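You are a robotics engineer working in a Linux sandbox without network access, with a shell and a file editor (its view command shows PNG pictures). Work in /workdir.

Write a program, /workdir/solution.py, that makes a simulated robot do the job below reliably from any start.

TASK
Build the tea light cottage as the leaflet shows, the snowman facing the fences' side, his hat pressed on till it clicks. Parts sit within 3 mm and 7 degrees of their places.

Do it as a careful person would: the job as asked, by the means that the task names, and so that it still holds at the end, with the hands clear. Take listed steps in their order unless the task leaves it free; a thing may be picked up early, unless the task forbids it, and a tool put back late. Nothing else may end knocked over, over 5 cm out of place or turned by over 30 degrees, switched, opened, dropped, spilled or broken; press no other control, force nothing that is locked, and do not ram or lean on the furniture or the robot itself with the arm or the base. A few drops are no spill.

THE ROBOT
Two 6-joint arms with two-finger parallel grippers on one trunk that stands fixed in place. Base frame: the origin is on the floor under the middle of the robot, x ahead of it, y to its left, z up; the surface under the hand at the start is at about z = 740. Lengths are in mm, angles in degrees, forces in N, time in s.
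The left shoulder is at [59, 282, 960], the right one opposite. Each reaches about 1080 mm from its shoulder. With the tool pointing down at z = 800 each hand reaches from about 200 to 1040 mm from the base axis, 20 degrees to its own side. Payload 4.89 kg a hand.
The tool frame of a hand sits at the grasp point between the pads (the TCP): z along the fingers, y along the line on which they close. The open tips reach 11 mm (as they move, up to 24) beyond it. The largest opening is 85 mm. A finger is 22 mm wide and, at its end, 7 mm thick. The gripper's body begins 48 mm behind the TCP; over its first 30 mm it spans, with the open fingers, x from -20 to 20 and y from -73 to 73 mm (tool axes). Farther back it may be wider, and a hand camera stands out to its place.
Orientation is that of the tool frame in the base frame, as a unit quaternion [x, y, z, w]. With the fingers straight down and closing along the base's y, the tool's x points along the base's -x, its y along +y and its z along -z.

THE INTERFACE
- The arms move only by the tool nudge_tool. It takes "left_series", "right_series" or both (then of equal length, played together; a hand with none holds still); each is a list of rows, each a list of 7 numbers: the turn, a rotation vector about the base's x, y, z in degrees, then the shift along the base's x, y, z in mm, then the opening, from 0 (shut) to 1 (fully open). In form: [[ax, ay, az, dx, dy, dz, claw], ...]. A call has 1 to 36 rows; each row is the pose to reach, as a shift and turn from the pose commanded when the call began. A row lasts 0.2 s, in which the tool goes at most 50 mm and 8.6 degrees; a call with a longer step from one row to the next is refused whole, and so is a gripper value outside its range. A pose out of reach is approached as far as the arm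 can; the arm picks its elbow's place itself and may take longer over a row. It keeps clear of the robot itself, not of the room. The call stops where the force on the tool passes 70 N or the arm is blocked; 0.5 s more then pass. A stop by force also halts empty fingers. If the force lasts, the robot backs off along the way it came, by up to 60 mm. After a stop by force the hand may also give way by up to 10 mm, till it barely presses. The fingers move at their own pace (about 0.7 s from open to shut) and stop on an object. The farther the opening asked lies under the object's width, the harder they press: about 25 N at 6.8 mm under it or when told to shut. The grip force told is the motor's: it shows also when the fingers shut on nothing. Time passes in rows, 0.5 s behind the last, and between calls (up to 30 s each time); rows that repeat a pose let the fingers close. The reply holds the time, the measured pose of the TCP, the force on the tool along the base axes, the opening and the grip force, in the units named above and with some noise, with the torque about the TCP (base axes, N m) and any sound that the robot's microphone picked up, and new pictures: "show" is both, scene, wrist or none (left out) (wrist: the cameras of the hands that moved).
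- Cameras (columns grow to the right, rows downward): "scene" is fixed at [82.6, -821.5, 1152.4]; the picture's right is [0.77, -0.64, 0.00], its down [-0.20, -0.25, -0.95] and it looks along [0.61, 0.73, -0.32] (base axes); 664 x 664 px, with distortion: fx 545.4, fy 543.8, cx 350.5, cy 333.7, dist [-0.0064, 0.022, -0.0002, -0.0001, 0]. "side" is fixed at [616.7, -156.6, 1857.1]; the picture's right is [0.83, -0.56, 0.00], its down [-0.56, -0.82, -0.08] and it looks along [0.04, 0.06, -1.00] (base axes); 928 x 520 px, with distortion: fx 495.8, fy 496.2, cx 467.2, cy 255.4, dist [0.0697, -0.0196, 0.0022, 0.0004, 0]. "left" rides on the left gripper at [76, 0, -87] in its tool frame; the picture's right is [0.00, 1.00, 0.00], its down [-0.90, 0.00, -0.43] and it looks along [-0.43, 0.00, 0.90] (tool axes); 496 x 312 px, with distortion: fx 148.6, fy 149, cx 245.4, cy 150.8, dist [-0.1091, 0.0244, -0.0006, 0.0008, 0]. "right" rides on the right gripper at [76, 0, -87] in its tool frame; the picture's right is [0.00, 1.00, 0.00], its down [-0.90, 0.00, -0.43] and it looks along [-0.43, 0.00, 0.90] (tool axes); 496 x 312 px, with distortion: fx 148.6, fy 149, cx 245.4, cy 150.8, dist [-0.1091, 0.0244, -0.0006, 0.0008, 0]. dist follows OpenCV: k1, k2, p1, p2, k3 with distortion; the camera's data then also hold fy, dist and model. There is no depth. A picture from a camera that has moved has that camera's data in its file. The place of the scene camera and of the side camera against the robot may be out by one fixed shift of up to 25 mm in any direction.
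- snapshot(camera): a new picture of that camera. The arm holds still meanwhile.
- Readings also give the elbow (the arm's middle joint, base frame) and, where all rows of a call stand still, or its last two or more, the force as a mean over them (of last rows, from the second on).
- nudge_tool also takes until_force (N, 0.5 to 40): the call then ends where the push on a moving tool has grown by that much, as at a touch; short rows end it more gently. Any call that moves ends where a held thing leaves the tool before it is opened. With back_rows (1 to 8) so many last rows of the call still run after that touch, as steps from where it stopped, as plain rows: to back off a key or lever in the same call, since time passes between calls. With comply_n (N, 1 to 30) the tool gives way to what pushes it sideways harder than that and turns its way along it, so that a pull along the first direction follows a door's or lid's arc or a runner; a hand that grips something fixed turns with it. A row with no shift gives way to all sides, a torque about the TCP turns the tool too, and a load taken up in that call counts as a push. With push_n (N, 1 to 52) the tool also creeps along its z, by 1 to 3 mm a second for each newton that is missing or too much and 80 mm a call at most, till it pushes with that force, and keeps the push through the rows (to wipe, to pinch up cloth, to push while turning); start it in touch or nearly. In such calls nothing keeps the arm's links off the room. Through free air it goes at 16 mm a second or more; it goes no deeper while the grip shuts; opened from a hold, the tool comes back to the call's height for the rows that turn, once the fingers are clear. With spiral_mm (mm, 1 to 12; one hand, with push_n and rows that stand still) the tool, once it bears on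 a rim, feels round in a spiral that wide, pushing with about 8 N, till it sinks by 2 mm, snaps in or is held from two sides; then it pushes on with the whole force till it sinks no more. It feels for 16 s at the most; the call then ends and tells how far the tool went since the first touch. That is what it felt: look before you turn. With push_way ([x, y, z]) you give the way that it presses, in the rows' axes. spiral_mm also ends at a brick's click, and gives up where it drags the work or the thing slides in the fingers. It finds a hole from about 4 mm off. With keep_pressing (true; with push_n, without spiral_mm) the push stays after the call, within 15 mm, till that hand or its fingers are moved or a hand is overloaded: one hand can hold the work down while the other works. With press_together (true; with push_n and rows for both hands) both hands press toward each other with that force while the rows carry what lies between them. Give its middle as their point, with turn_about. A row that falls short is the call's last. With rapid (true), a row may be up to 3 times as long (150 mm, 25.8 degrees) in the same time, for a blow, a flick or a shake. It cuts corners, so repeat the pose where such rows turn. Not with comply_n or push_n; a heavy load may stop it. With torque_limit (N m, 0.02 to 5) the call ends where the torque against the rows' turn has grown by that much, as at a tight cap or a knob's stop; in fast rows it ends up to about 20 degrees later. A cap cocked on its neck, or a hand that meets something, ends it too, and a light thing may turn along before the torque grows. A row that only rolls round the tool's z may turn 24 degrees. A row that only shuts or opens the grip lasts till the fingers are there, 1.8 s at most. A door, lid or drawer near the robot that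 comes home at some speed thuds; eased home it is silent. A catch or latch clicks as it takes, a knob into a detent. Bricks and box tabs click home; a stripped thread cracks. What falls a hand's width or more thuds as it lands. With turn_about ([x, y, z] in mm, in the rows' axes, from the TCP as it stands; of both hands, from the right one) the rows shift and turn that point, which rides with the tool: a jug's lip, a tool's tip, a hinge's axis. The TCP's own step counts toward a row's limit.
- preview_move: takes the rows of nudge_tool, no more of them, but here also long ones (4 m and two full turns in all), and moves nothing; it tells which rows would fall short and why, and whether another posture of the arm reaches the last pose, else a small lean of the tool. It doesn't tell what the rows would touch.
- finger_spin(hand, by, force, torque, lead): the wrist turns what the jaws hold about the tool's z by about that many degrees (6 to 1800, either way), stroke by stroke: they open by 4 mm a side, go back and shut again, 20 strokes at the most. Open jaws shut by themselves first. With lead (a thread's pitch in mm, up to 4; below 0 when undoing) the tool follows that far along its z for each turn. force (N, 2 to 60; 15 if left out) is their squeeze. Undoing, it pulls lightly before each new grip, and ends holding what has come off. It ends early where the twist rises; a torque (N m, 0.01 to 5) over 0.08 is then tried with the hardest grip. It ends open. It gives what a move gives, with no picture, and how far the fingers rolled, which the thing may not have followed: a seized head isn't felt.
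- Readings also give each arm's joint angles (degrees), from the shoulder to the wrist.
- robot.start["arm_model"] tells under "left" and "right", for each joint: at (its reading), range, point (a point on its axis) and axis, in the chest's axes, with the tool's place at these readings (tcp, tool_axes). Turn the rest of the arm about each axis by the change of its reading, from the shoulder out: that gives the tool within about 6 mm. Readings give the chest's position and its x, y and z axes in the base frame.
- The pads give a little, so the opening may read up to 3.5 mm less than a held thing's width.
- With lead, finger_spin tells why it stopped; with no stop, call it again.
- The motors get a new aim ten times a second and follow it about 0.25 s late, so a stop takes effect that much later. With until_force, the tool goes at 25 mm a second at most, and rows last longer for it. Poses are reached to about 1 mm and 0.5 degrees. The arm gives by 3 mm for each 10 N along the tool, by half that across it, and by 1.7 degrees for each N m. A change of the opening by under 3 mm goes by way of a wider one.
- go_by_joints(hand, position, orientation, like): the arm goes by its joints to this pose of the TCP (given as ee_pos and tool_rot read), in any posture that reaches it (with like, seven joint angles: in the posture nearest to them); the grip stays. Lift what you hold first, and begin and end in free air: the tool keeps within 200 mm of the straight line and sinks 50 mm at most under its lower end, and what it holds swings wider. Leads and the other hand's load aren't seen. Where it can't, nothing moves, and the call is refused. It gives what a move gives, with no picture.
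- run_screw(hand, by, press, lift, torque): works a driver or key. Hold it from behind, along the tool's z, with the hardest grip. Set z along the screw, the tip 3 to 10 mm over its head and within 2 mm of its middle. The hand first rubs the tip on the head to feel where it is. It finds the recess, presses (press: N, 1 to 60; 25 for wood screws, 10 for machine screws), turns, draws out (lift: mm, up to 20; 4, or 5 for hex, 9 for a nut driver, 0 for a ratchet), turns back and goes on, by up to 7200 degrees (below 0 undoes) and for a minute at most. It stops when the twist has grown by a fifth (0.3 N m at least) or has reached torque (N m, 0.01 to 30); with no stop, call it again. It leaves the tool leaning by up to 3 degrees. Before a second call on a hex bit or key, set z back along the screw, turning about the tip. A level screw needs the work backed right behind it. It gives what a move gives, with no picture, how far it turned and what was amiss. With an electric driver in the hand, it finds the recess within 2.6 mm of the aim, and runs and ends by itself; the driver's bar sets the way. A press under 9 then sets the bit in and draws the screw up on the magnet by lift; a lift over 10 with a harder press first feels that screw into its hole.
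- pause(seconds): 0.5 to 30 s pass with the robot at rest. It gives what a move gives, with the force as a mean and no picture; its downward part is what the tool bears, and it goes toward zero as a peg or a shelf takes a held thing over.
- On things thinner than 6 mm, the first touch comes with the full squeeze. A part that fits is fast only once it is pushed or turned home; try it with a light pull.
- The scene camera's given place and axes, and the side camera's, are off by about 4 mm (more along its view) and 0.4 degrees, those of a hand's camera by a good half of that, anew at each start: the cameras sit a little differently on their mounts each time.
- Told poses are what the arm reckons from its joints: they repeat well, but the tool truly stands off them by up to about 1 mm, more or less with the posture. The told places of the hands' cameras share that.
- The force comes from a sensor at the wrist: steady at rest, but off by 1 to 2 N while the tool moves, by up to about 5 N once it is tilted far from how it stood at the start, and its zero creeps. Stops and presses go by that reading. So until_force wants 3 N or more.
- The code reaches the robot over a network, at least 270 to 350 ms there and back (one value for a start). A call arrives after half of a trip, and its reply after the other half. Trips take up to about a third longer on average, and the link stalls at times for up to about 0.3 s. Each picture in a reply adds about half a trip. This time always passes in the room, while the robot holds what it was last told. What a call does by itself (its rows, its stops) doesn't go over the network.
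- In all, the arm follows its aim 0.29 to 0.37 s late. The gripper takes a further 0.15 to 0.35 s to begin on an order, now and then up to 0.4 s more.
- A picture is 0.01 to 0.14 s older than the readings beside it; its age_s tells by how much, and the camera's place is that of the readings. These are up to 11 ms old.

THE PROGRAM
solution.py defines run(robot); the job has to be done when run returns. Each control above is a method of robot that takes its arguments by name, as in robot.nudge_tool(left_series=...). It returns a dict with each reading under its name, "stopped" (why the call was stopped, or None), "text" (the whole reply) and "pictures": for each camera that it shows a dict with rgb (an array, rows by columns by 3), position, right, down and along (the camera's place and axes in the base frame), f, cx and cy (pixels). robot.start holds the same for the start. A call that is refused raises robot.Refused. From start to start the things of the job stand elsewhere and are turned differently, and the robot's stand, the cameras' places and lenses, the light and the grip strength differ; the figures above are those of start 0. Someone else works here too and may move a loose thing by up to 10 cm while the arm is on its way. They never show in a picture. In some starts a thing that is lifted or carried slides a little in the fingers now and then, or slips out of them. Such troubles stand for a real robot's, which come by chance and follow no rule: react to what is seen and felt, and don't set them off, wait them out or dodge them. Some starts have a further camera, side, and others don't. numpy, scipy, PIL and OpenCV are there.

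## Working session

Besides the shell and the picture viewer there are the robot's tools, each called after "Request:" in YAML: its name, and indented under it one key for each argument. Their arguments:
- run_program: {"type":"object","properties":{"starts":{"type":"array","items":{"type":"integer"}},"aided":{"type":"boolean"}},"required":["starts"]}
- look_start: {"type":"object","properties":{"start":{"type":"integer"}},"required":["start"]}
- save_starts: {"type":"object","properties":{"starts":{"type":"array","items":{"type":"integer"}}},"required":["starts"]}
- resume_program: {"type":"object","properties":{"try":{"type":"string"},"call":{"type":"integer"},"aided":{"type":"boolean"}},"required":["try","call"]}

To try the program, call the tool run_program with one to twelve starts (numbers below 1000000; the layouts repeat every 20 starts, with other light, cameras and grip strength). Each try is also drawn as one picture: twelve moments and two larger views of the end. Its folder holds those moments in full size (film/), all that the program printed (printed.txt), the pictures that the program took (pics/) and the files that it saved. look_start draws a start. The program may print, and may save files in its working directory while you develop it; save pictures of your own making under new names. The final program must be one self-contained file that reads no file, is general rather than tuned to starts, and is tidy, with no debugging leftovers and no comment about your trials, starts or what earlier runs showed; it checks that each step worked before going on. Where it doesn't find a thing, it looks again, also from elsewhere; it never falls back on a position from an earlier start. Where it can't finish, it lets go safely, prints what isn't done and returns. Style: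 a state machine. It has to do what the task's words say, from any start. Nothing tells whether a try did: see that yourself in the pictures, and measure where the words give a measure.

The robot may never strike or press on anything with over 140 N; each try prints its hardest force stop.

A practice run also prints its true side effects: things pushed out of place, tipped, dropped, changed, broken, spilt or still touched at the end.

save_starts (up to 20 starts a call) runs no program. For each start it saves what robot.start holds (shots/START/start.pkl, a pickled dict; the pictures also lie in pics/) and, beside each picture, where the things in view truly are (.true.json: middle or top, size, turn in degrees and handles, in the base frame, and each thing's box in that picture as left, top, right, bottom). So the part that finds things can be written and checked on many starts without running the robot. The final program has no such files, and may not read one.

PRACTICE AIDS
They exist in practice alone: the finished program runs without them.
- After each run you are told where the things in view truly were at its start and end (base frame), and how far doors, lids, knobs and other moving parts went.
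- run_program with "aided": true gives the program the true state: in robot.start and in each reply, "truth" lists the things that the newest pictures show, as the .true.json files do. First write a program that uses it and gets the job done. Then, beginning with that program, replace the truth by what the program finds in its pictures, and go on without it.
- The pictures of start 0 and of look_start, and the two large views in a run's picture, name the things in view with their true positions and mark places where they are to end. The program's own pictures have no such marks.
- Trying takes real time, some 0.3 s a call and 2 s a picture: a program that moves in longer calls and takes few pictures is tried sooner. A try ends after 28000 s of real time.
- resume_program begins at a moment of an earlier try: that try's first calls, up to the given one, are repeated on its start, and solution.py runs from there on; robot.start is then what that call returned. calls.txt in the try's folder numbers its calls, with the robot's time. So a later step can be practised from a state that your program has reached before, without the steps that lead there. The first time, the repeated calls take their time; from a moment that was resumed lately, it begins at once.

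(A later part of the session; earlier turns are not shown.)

View /workdir/pics/a.png

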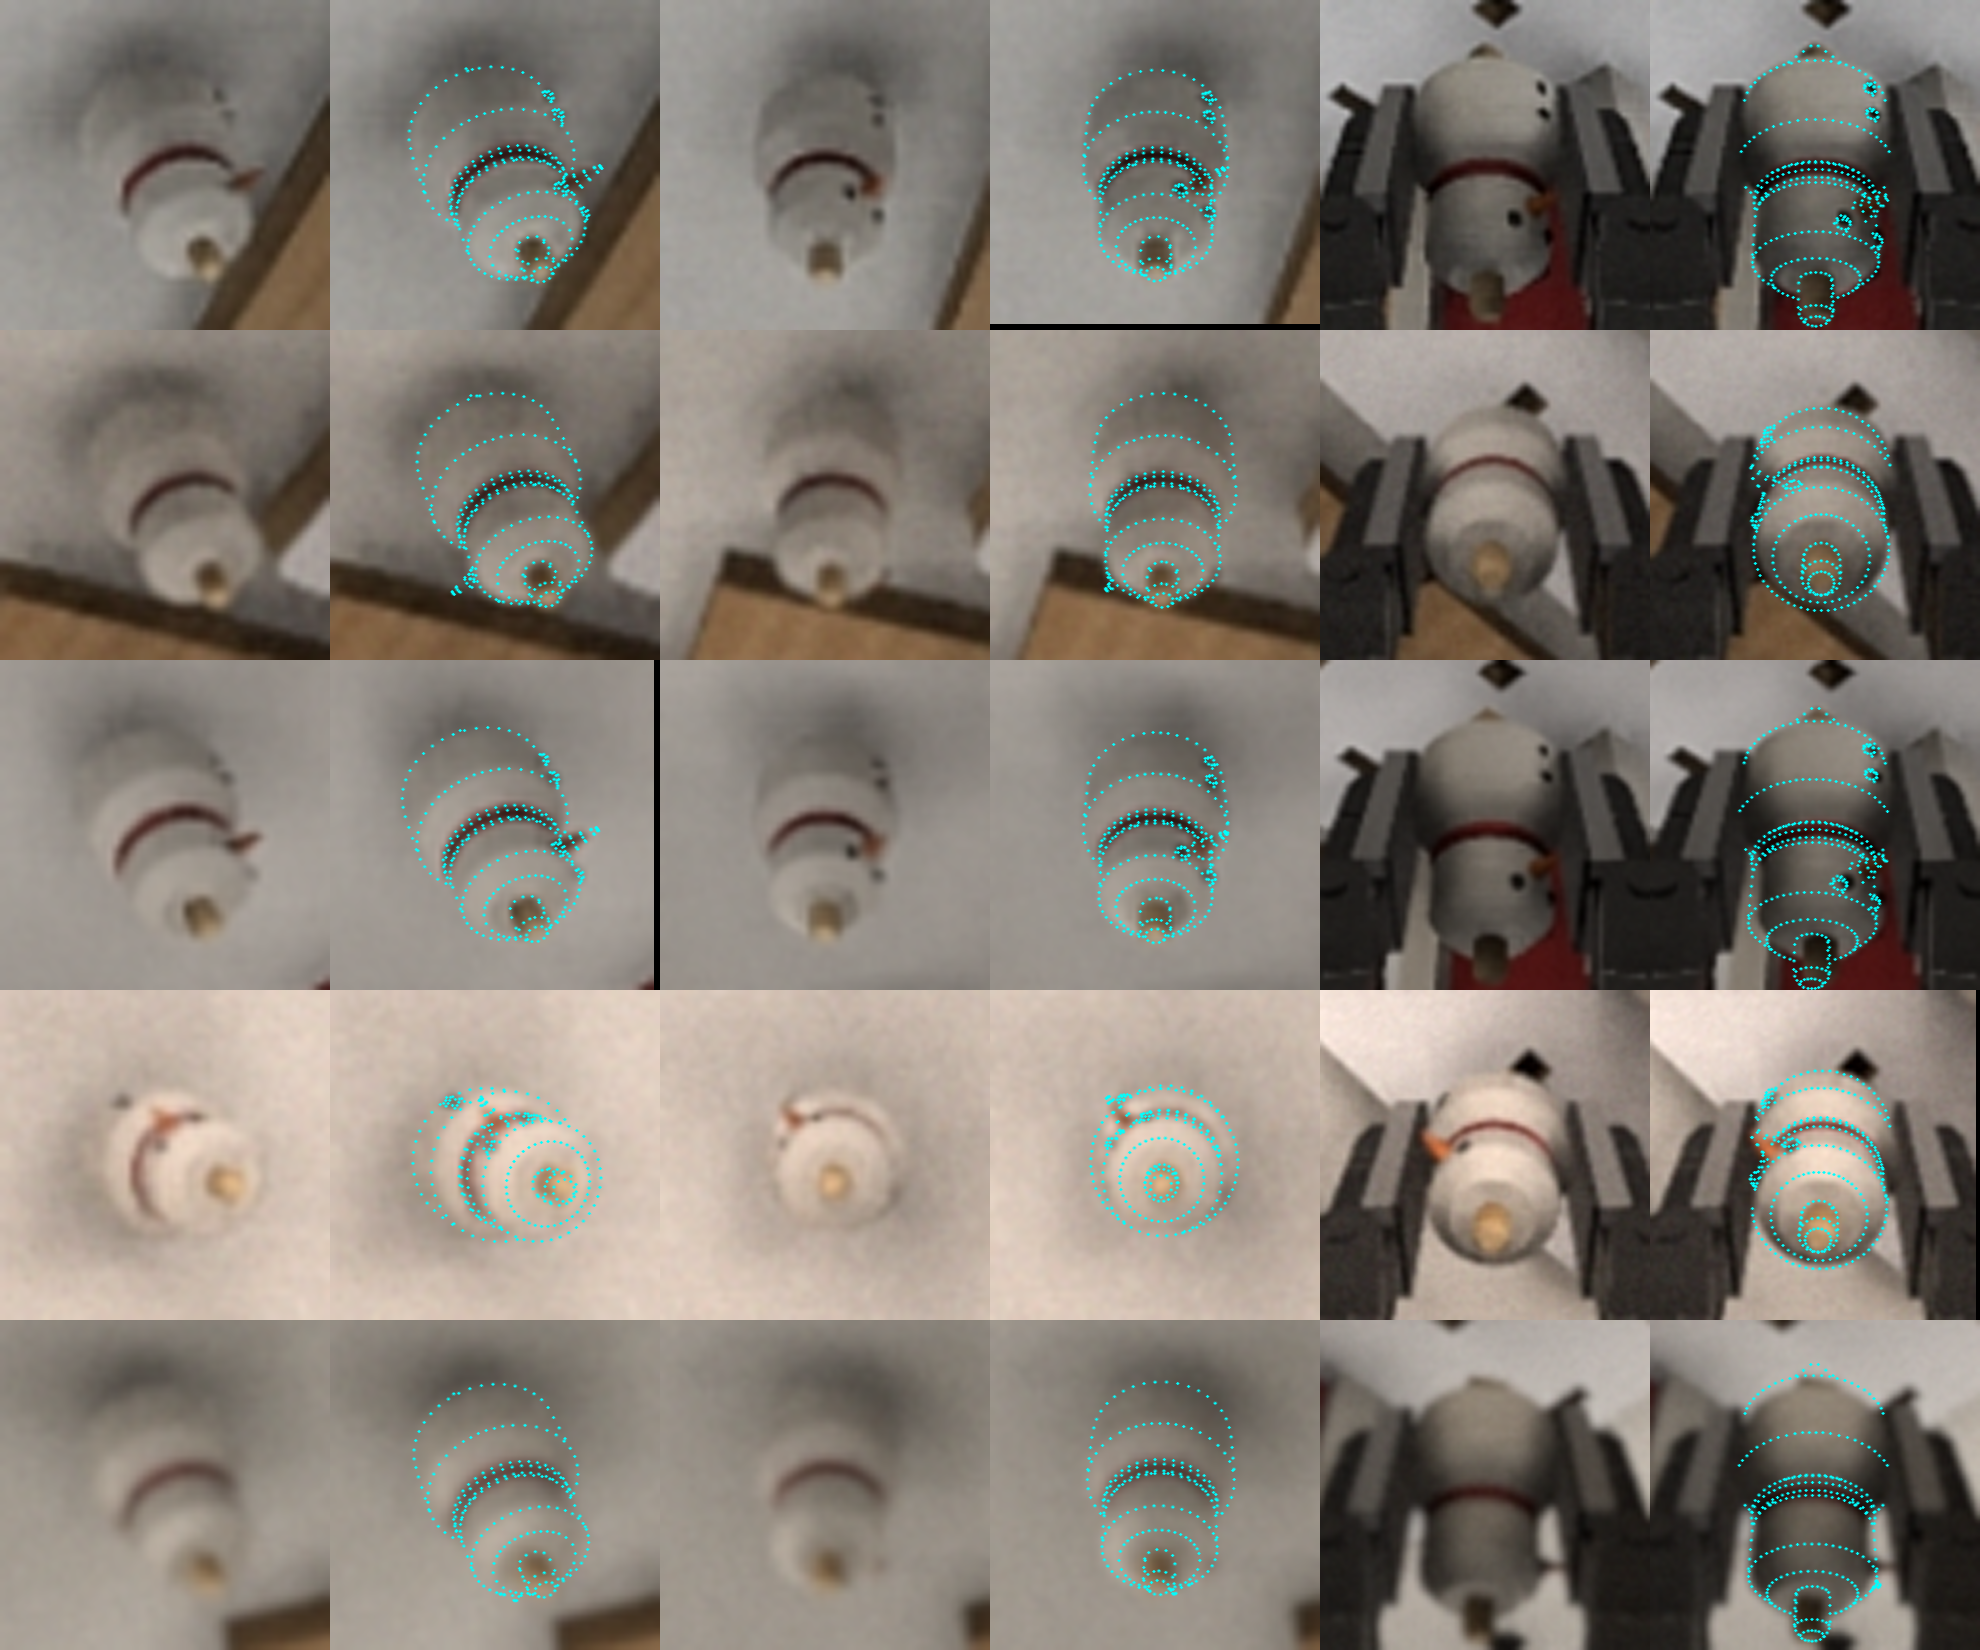

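```bash
cd /workdir; ls; wc -l src/*.py dev/*.py; cat mk.sh; cat src/a_geometry.py src/b_models.py
```

```text
cache
dev
mk.sh
pics
runs
shots
show_truth.py
solution.py
src
start0
   222 src/a_geometry.py
   240 src/b_models.py
   260 src/c_vision.py
   249 src/d_search.py
   171 src/e_arm.py
   128 src/f_plan.py
   156 src/g_world.py
   340 src/h_build.py
    28 dev/base.py
    13 dev/brief.py
    26 dev/camlib.py
    27 dev/e1.py
    45 dev/e2.py
    37 dev/e3.py
    32 dev/e4.py
    34 dev/leaf.py
    97 dev/lib.py
    19 dev/meas.py
    10 dev/mont.py
    13 dev/t1.py
    28 dev/t10.py
    18 dev/t11.py
    18 dev/t12.py
     9 dev/t13.py
    14 dev/t14.py
    12 dev/t15.py
    10 dev/t16.py
    11 dev/t17.py
    22 dev/t18.py
    10 dev/t19.py
    27 dev/t2.py
     8 dev/t20.py
    14 dev/t21.py
    13 dev/t22.py
    22 dev/t23.py
    10 dev/t24.py
    14 dev/t25.py
    10 dev/t26.py
    10 dev/t27.py
    12 dev/t28.py
    11 dev/t29.py
    28 dev/t3.py
    18 dev/t4.py
    23 dev/t5.py
    14 dev/t6.py
    12 dev/t7.py
    25 dev/t8.py
    37 dev/t9.py
    82 dev/z_dev.py
  2689 total
#!/bin/bash
cd /workdir
if [ "$1" = final ]; then cat src/*.py > solution.py; else cat src/*.py dev/z_dev.py > solution.py; fi
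python3 -c "import ast;ast.parse(open('/workdir/solution.py').read())" && wc -l solution.py
"""Builds the tea light cottage of the leaflet with two arms and their hand cameras.

Every thing is modelled as a union of convex pieces. The models are found and fitted in the
pictures, and they serve to plan grips and paths that touch nothing else. A state machine takes
each part through finding, picking, aligning, seating and checking. Units: mm, degrees, N.
"""
import copy
import functools
import itertools
from dataclasses import dataclass, field, replace
from enum import Enum, auto

import cv2
import numpy as np
from numpy.linalg import inv, norm
from scipy.spatial import ConvexHull
from scipy.spatial.transform import Rotation

# ------------------------------------------------------------------------------------- poses

X, Y, Z = np.eye(3)


def pose(position=(0, 0, 0), axes=np.eye(3)):
    matrix = np.eye(4)
    matrix[:3, :3] = axes
    matrix[:3, 3] = position
    return matrix


def shift(x=0.0, y=0.0, z=0.0):
    return pose((x, y, z))


def turn(axis, degrees=1.0):
    return pose(axes=Rotation.from_rotvec(np.multiply(axis, degrees), degrees=True).as_matrix())


def about(point, motion):
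    return pose(point) @ motion @ pose(np.negative(point))


def apply(matrix, points):
    return np.asarray(points) @ matrix[:3, :3].T + matrix[:3, 3]


def rotation_vector(matrix):
    return Rotation.from_matrix(matrix[:3, :3]).as_rotvec(degrees=True)


def twist(values):
    """The pose for three shifts and a rotation vector."""
    return pose(values[:3]) @ turn(values[3:])


def between(first, second):
    error = inv(first) @ second
    return first @ twist(np.r_[error[:3, 3], rotation_vector(error)] / 2)


def heading(matrix):
    return np.degrees(np.arctan2(matrix[1, 0], matrix[0, 0]))


def lean(matrix):
    return np.degrees(np.arccos(np.clip(matrix[2, 2], -1, 1)))


def unit(vectors):
    return vectors / (norm(vectors, axis=-1, keepdims=True) + 1e-12)


# ------------------------------------------------------------------------------------ solids

def box(x, y, z):
    """Corners of a box; each extent is a pair of limits or a half size."""
    limits = [(-span, span) if np.isscalar(span) else span for span in (x, y, z)]
    return np.array(list(itertools.product(*limits)), float)


def plate(outline, half_thickness):
    return np.array([(x, y, z) for x, z in outline for y in (-half_thickness, half_thickness)])


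def lathe(profile, sides=20):
    angles = np.arange(sides) * 2 * np.pi / sides
    swell = 2 / (1 + np.cos(np.pi / sides))
    return np.array([(r * swell * np.cos(a), r * swell * np.sin(a), z)
                     for r, z in profile for a in angles])


def mirrored(outline):
    return [(sign * x, z) for x, z in outline for sign in (-1, 1)]


class Shape:
    """A union of convex pieces, each given as (corners, colour) or (corners, colour, top's)."""

    def __init__(self, pieces):
        planes, colours, edges, edge_faces, triangles, triangle_faces = [], [], [], [], [], []
        self.source, self.pieces = pieces, []
        for corners, *names in pieces:
            hull = ConvexHull(corners)
            faces, face_of = np.unique(hull.equations.round(5) + 0.0, axis=0, return_inverse=True)
            face_of = face_of.ravel() + len(planes)
            for k, j in zip(*np.nonzero(face_of[:, None] < face_of[hull.neighbors])):
                edges.append(corners[np.delete(hull.simplices[k], j)])
                edge_faces.append((face_of[k], face_of[hull.neighbors[k, j]]))
            self.pieces.append(np.arange(len(faces)) + len(planes))
            planes.extend(faces)
            colours.extend(COLOUR_NAMES.index(names[-1 if face[2] > 0.7 else 0]) for face in faces)
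            triangles.extend(corners[hull.simplices])
            triangle_faces.extend(face_of)
        self.normals, self.offsets = np.array(planes)[:, :3], np.array(planes)[:, 3]
        self.colours = np.array(colours)
        self.edges, self.edge_faces = np.array(edges), np.array(edge_faces)
        self.creased = self.normals[self.edge_faces].prod(1).sum(1) < 0.85
        self.triangles, self.triangle_faces = np.array(triangles), np.array(triangle_faces)
        self.hubs = np.array([(piece[0].min(0) + piece[0].max(0)) / 2 for piece in pieces])
        self.spans = np.array([norm(piece[0] - hub, axis=1).max()
                               for piece, hub in zip(pieces, self.hubs)])
        corners = np.vstack([piece[0] for piece in pieces])
        self.corners = corners[ConvexHull(corners).vertices]
        self.middle, self.half = (corners.min(0) + corners.max(0)) / 2, np.ptp(corners, axis=0) / 2
        self.radius = norm(corners - self.middle, axis=1).max()

    def cast(self, eye, rays):
        """Per ray from the eye: the inverse range of the first hit (0: none) and its face."""
        nearness, face = np.zeros(len(rays)), np.zeros(len(rays), int)
        gaps = -(self.normals @ eye + self.offsets) + 1e-9
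        scaled = self.normals / gaps[:, None]
        for faces, passing in zip(self.pieces, rays_passing(eye, rays, self.hubs, self.spans)):
            index = np.flatnonzero(passing)
            front, back = faces[gaps[faces] < 0], faces[gaps[faces] > 0]
            if len(index) and len(front):
                entries = scaled[front] @ rays[index].T
                entry = entries.min(0)
                hit = entry > np.maximum((scaled[back] @ rays[index].T).max(0), nearness[index])
                nearness[index[hit]] = entry[hit]
                face[index[hit]] = front[entries[:, hit].argmin(0)]
        return nearness, face

    def distance(self, points):
        """A lower bound on each point's distance from the shape, negative inside it."""
        heights = self.normals @ points.T + self.offsets[:, None]
        return np.min([heights[faces].max(0) for faces in self.pieces], axis=0)

    def skin(self):
        """Points strewn over the outer surface, their faces and the area that each stands for."""
        random = np.random.default_rng(0)
        a, b, c = self.triangles.transpose(1, 0, 2)
        areas = norm(np.cross(b - a, c - a), axis=1) / 2
        odds = areas * RARITY[self.colours[self.triangle_faces]]
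        pick = random.choice(len(areas), 4000, p=odds / odds.sum())
        points = (random.dirichlet((1, 1, 1), len(pick))[..., None] * self.triangles[pick]).sum(1)
        faces = self.triangle_faces[pick]
        outer = self.distance(points + 0.02 * self.normals[faces]) > 0
        return points[outer], faces[outer], (odds.sum() * areas / odds)[pick][outer] / len(pick)

    def frame(self):
        """Points along all the edges, for tests of clearance."""
        points = np.vstack([np.linspace(a, b, min(int(norm(b - a) / 5), 40) + 2) for a, b in self.edges])
        points = points[self.distance(points) > -0.3]
        return points[np.unique((points / 2.5).round(), axis=0, return_index=True)[1]]


def rays_passing(eye, rays, hubs, spans):
    """For each ball, which of the unit rays pass through it."""
    ways = hubs - eye
    tangents = (ways ** 2).sum(1) - spans ** 2
    return ways @ rays.T > np.where(tangents > 0, np.sqrt(np.abs(tangents)), -1e9)[:, None]


@dataclass(eq=False)
class Body:
    name: str
    shape: Shape
    pose: np.ndarray

    @property
    def middle(self):
        return apply(self.pose, self.shape.middle)

    @property
    def corners(self):
        return apply(self.pose, self.shape.corners)

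    def at(self, new_pose):
        return Body(self.name, self.shape, new_pose)


def gap(body, obstacles, enough=15.0):
    """A lower bound on the body's distance from the obstacles, up to what is enough."""
    middle = body.middle
    for other in obstacles:
        if enough > -3 and norm(other.middle - middle) < body.shape.radius + other.shape.radius + enough:
            for first, second in ((body, other), (other, body)):
                points = apply(inv(second.pose) @ first.pose, first.shape.frame)
                near = (np.abs(points - second.shape.middle) < second.shape.half + enough).all(1)
                if near.any():
                    enough = min(enough, second.shape.distance(points[near]).min())
    return enough


def trace(bodies, eye, rays):
    """Per ray: inverse range, index of the body hit (-1: none), colour class and shaded colour."""
    nearness, owner = np.zeros(len(rays)), np.full(len(rays), -1)
    colour, upness = np.zeros(len(rays), int), np.ones(len(rays))
    passes = rays_passing(eye, rays, np.array([body.middle for body in bodies]),
                          np.array([body.shape.radius for body in bodies]))
    for k, (body, passing) in enumerate(zip(bodies, passes)):
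        index = np.flatnonzero(passing)
        if len(index):
            near, face = body.shape.cast(apply(inv(body.pose), eye), rays[index] @ body.pose[:3, :3])
            hit = near > nearness[index]
            index, face = index[hit], face[hit]
            nearness[index], owner[index], colour[index] = near[hit], k, body.shape.colours[face]
            upness[index] = body.shape.normals[face] @ body.pose[2, :3]
    return nearness, owner, colour, ALBEDO[colour] * np.maximum(0.63 + 0.37 * upness, 0.45)[:, None]


# ------------------------------------------------------------------------------------ models

# Colours as a camera shows a level face, with the table's own colour as the unit.
COLOURS = {
    'table': (1.0, 1.0, 1.0), 'snow': (1.07, 1.09, 1.13), 'white': (1.13, 1.11, 1.08),
    'cream': (1.13, 1.09, 1.01), 'wood': (0.7, 0.57, 0.42), 'peg': (1.05, 0.9, 0.71),
    'brown': (0.52, 0.39, 0.28), 'hole': (0.24, 0.2, 0.15), 'red': (0.78, 0.23, 0.23),
    'green': (0.35, 0.5, 0.36), 'black': (0.26, 0.26, 0.26), 'brass': (0.92, 0.77, 0.42),
    'flame': (1.2, 0.95, 0.55), 'carrot': (1.15, 0.68, 0.42), 'plaid': (0.78, 0.73, 0.72),
    'paper': (1.2, 1.17, 1.12), 'grey': (0.85, 0.85, 0.85), 'pink': (0.96, 0.72, 0.7), 'hand': (0.24, 0.24, 0.24)}
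COLOUR_NAMES = list(COLOURS)
ALBEDO = np.array(list(COLOURS.values()))
RARITY = np.array([{'hole': 12, 'brass': 4, 'flame': 4, 'carrot': 8, 'peg': 2, 'paper': 1e-6}.get(name, 1)
                   for name in COLOURS])
PLAIN = ~np.isin(COLOUR_NAMES, ('plaid', 'paper', 'grey', 'pink', 'hand'))

TABLE_Z = 740.0
PLINTH, TRAY = 20.0, 16.0  # their thickness
SOCKET = 10.0  # how deep a peg or tab sits in them
SOCKETS = {'post': (5.5, 5.5), 'snowman': (5.5, 5.5), 'fir': (8.5, 4.5), 'fence': (15.5, 3.5),
           'side wall': (34.5, 3.5), 'door gable': (39.5, 3.5), 'window gable': (39.5, 3.5)}


def spot(x, y, z=-SOCKET, degrees=0):
    return shift(x, y, z) @ turn(Z, degrees)


# The leaflet's steps in their order: each part and its place on the plinth, whose front is -y.
STEPS = [('tea light', spot(0, 22, 0)),
         ('post', spot(-45, -18)), ('post', spot(45, -18, degrees=90)),
         ('post', spot(45, 62, degrees=180)), ('post', spot(-45, 62, degrees=270)),
         ('window gable', spot(0, 62, 0)), ('door gable', spot(0, -18, 0)),
         ('side wall', spot(-45, 22, 0, 90)), ('side wall', spot(45, 22, 0, 90)),
         ('snowman', spot(95, -18)), ('hat', spot(95, -18, 45)),
         ('roof', spot(0, 22, 122)), ('chimney', spot(0, 22, 138.5)),
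         ('fir', spot(-100, 45)), ('fir', spot(100, 45)),
         ('fence', spot(-88, -70)), ('fence', spot(88, -70))]
SLOTS = {
    'small tray': [('post', spot(x, -80)) for x in (-93, -31, 31, 93)] + [
        ('side wall', spot(-60, 10)), ('side wall', spot(60, 10)),
        ('window gable', spot(-60, 85)), ('door gable', spot(60, 85))],
    'large tray': [('snowman', spot(-115, 100))] + [
        (name, spot(x, 85, degrees=90))
        for name, x in (('fence', -60), ('fence', -5), ('fir', 55), ('fir', 115))]}


def plinth_pieces():
    arc = [(125.7 + 9 * np.cos(a), 76.7 + 9 * np.sin(a)) for a in np.linspace(0, np.pi / 2, 5)]
    slab = [(sx * x, sy * y, z) for x, y in arc for sx, sy, z in box(1, 1, (-PLINTH, 0))]
    holes = [apply(place, box(*SOCKETS[name], (SOCKET - 1, SOCKET + 0.05)))
             for name, place in STEPS if place[2, 3] < 0]
    ring = apply(STEPS[0][1], lathe([(20, 0), (23, 0), (20, 5), (23, 5)], 16)).reshape(4, 16, 3)
    return ([(np.array(slab), 'wood', 'snow')] + [(hole, 'hole') for hole in holes]
            + [(ring[:, [k - 1, k]].reshape(-1, 3), 'brass') for k in range(16)])


def tray_pieces(half_length, half_width, slots):
    return [(box(half_length, half_width, (-TRAY, 0)), 'wood')] + [
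        (apply(slot, box(*SOCKETS[name], (SOCKET - 1, SOCKET + 0.05))), 'hole') for name, slot in slots]


def leaflet_pieces():
    """The leaflet leans back along +x on its stand; its boldest pictures help to find it."""
    pictures = [((-174, -66), (18, 87), 'grey'), ((-148, -90), (36, 86), 'plaid'),
                ((30, 55), (40, 67), 'red'), ((13, 39), (51, 84), 'plaid'),
                ((58, 68), (58, 76), 'green'), ((1, 13), (43, 62), 'green'),
                ((65, 84), (38, 49), 'brown'), ((16, 35), (26, 37), 'brown'),
                ((168, 200), (128, 168), 'pink'), ((88, 120), (113, 168), 'pink'),
                ((-94, -70), (218, 249), 'red'), ((-176, -149), (214, 245), 'pink'),
                ((-87, -72), (136, 149), 'red'), ((74, 88), (138, 152), 'black'),
                ((44, 59), (172, 187), 'black'), ((-78, 196), (282, 301), 'grey')]
    return [(plate([(3.5, 6), (153.5, 266), (220, 0), (8, 0)], 210), 'paper')] + [
        (apply(turn(Y, 30), box((-0.3 - 0.01 * k, 1), y, z)), colour)
        for k, (y, z, colour) in enumerate(pictures)]


def post_pieces():
    body = (10, 86)
    return [(box(5, 5, (0, 10)), 'peg'), (box((-10, 5.3), (-10, 5.3), body), 'white'),
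            (box((5, 10), (-10, -3.4), body), 'white'), (box((-10, -3.4), (5, 10), body), 'white'),
            (box((3.4, 10), (3.4, 10), body), 'white')]


def panel(half_width, height, opening, sill, lintel):
    """A board with an opening in its middle."""
    return [box((-half_width, -opening), 3, (0, height)), box((opening, half_width), 3, (0, height)),
            box(opening, 3, (0, sill)), box(opening, 3, (lintel, height))]


def mullions(opening, sill, lintel):
    return [box(1.2, 3, (sill, lintel)), box(opening, 3, 1.2) + (0, 0, (sill + lintel) / 2)]


def wall_pieces():
    return [(piece, 'red') for piece in panel(34, 78, 14, 23, 57) + mullions(14, 23, 57)]


def gable_pieces(door):
    peak = plate(mirrored([(39, 89)]) + [(0, 122)], 3)
    pieces = panel(39, 89, 13, 10, 55) if door else panel(39, 89, 15, 39, 73) + mullions(15, 39, 73)
    return [(piece, 'red') for piece in pieces + [peak]]


def fence_pieces():
    picket = plate(mirrored([(5, 11), (5, 39)]) + [(0, 45)], 3)
    pieces = [box(15, 3, (0, 11)), box(33, 3, (11, 18)), box(33, 3, (28, 34))]
    return [(piece, 'brown') for piece in pieces + [picket + (14 * k, 0, 0) for k in range(-2, 3)]]


def fir_pieces():
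    tiers = [[(8, 0), (8, 10)], [(11, 10), (11, 19.5)], [(26, 19.5), (15.2, 46.5)],
             [(20.8, 46.5), (9.7, 71)], [(13.7, 71), (0.1, 101)]]
    return [(plate(mirrored(tier), 4), 'green') for tier in tiers]


def snowman_pieces():
    """The snowman faces along -y."""
    coal = lathe([(0.8, -1.3), (1.5, 0), (0.8, 1.3)], 6)
    nose = apply(turn(X, 90), lathe([(2.0, 10.5), (0.4, 18.5)], 8)) + (0, 0, 46)
    spots = [(-4.2, -10.6, 50), (4.2, -10.6, 50), (0, -15.8, 26), (0, -15.8, 19)]
    return [(box(5, 5, (0, 10)), 'peg'), (lathe([(11, 10), (16, 15), (16, 31), (10, 37)]), 'white'),
            (lathe([(11, 37), (12, 38), (12, 39.5), (11, 40.5)]), 'red'),
            (lathe([(10, 40), (11.5, 42), (11.5, 52), (8, 55)]), 'white'),
            (lathe([(3, 55), (3, 61), (2, 62.5)], 10), 'peg'), (nose, 'carrot')
            ] + [(coal + place, 'black') for place in spots]


def roof_pieces():
    """The ridge runs along y; the origin lies where the two undersides meet."""
    slabs = [plate([(0, 0), (side * 68.5, -57.5), (side * 71.7, -53.7), (side * 3.2, 3.8)], 62)
             for side in (-1, 1)]
    return [(slab, 'white', 'plaid') for slab in slabs] + [
        (box(7, 62, (1, 16.5)), 'white'), (box(4, 4, (16, 29)), 'peg'),
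        (plate([(0, 0), (-19, -16), (19, -16)], 35), 'wood')]


def chimney_pieces():
    return [(box(10, 10, (0, 24)), 'red'), (box(12, 12, (24, 29)), 'white'),
            (box(4.4, 4.4, (-0.05, 29.05)), 'hole')]


def light_pieces():
    return [(lathe([(19, 0), (19, 15), (18, 16)], 24), 'cream'),
            (lathe([(2, 16), (3.5, 22), (3.1, 26), (0.5, 34)], 8), 'flame')]


def hat_pieces():
    return [(lathe([(14, 0), (14, 2.3)]), 'black'), (lathe([(9, 2), (9, 19)]), 'black')]


OPEN = 85  # the gripper's largest opening


def fingertip(opening):
    """How far the fingertips reach beyond the TCP."""
    return np.sqrt(57.15 ** 2 - (opening / 2 - 4.9) ** 2) - 32.5


@functools.lru_cache(maxsize=None)
def hand_shape(opening):
    """The gripper with its camera and the wrist's end, in the tool frame."""
    inner, tip = opening / 2, fingertip(opening)
    closure = np.radians(46) * (1 - opening / OPEN)
    knuckle = (inner + 25.5, tip - 50.5)
    crank = (30.6 + 31.7 * np.cos(closure - 0.12), -83.5 + 31.7 * np.sin(closure - 0.12))

    def link(half_width, radius, *joints):
        rim = lathe([(radius, -half_width), (radius, half_width)], 8)[:, [2, 0, 1]]
        return np.vstack([rim + (0, *joint) for joint in joints])

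    finger = [box(11, (inner, inner + 6.6), (tip - 37.5, tip)),
              np.vstack([box(7.5, (inner + 6, inner + 13), (tip - 42, tip - 12)),
                         box(7.5, (inner + 6, inner + 8.5), (tip - 12, tip - 4))]),
              link(13.5, 6.5, (inner + 7.5, tip - 44), knuckle), link(15, 7, knuckle, crank),
              link(19.5, 6.5, (inner + 7.5, tip - 44), (13.2, -77.5)), link(12, 8, crank, (30.6, -83.5))]
    body = [np.vstack([box(14, 21, (-66, -65)), box(31, 43, (-100, -82)), box(37.5, 38, (-140, -110))]),
            lathe([(40, -200), (40, -130)], 10), box((-54, -28), 18, (-135, -77))]
    camera = [box((66, 102), 22, (-122, -79)), box((30, 80), 10, (-150, -110))]
    pieces = finger + [piece * (1, -1, 1) for piece in finger] + body + camera
    return Shape([(piece, 'hand') for piece in pieces])


@dataclass
class Pinch:
    """Where pads can hold a part: the point between them, their directions about z, the width."""
    point: tuple
    headings: tuple
    width: float
    depths: tuple  # how far the fingertips may reach beyond the point, the best first
    cost: float = 0.0


@dataclass(eq=False)
class Kind:
    """A sort of thing: its shape, how it can stand and how it can be held."""
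    name: str
    shape: Shape
    symmetry: int = 1  # how many turns about z leave it the same
    lookalikes: int = 1  # how many turns about z leave it nearly the same
    swivel: float = 180  # how far it may be turned from facing the robot
    slotted: bool = False  # comes in a tray's slot
    entry: float = 0.0  # how far above its place it meets what guides it there
    pinches: tuple = ()
    foot: tuple = (5, 5)  # half the length and width of what has to go in
    play: float = 0.45  # how far that may be off to each side
    doubt: float = 0.4  # by how many degrees its measured heading is typically off


FLAT, EDGE, SQUARE, ROUND = (0,), (90,), (0, 90), tuple(range(0, 180, 15))
GABLE_PINCHES = (Pinch((0, 0, 104), FLAT, 6, (14, 8)), Pinch((0, 0, 72), EDGE, 78, (3, -3, -6), 3))
KINDS = {kind.name: kind for kind in (
    Kind('plinth', Shape(plinth_pieces()), lookalikes=2),
    Kind('large tray', Shape(tray_pieces(140, 135, SLOTS['large tray'])), lookalikes=4),
    Kind('small tray', Shape(tray_pieces(125, 125, SLOTS['small tray'])), lookalikes=4),
    Kind('leaflet', Shape(leaflet_pieces()), swivel=30),
    Kind('tea light', Shape(light_pieces()), 24, entry=5, play=0.9, foot=(0, 0),
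         pinches=(Pinch((0, 0, 11), ROUND, 38, (3, 0, -3)),)),
    Kind('post', Shape(post_pieces()), lookalikes=4, slotted=True, entry=SOCKET,
         pinches=(Pinch((0, 0, 72), SQUARE, 20, (12, 6, 0)), Pinch((0, 0, 45), SQUARE, 20, (6, 0), 2))),
    Kind('window gable', Shape(gable_pieces(door=False)), 2, slotted=True, entry=76, foot=(39, 3),
         pinches=GABLE_PINCHES),
    Kind('door gable', Shape(gable_pieces(door=True)), 2, slotted=True, entry=76, foot=(39, 3),
         pinches=GABLE_PINCHES),
    Kind('side wall', Shape(wall_pieces()), 2, slotted=True, entry=76, foot=(34, 3),
         pinches=(Pinch((0, 0, 68), FLAT, 6, (10, 5)), Pinch((0, 0, 58), EDGE, 68, (3, -3, -6), 3))),
    Kind('snowman', Shape(snowman_pieces()), lookalikes=18, entry=SOCKET, doubt=3,
         pinches=(Pinch((0, 0, 24), ROUND[3:-2], 32, (7, 3)), Pinch((0, 0, 47), ROUND[4:-3], 23, (5, 2), 1))),
    Kind('hat', Shape(hat_pieces()), 24, entry=7.5, foot=(0, 0),
         pinches=(Pinch((0, 0, 12), ROUND, 18, (7, 3, -1)),)),
    Kind('roof', Shape(roof_pieces()), 2, entry=16, foot=(19, 35), play=1.2,
         pinches=tuple(Pinch((0, y, 9), EDGE, 14, (6, 3, 0), abs(y) / 20) for y in (0, -25, 25))),
    Kind('chimney', Shape(chimney_pieces()), 4, entry=12.5, foot=(4, 4),
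         pinches=(Pinch((0, 0, 22), SQUARE, 24, (10, 5, 0)),)),
    Kind('fir', Shape(fir_pieces()), 2, slotted=True, entry=SOCKET, foot=(8, 4),
         pinches=(Pinch((0, 0, 72), FLAT, 8, (12, 5)), Pinch((0, 0, 46.5), EDGE, 41.6, (3, -2, -5), 3))),
    Kind('fence', Shape(fence_pieces()), 2, slotted=True, entry=SOCKET, foot=(15, 3),
         pinches=(*(Pinch((x, 0, 33), FLAT, 6, (12, 6), abs(x) / 28) for x in (0, -14, 14)),
                  Pinch((0, 0, 30), EDGE, 66, (3, -3, -6), 3))))}
TABLE = Shape([(box(1500, 1500, (-30, 0)), 'table')])
```

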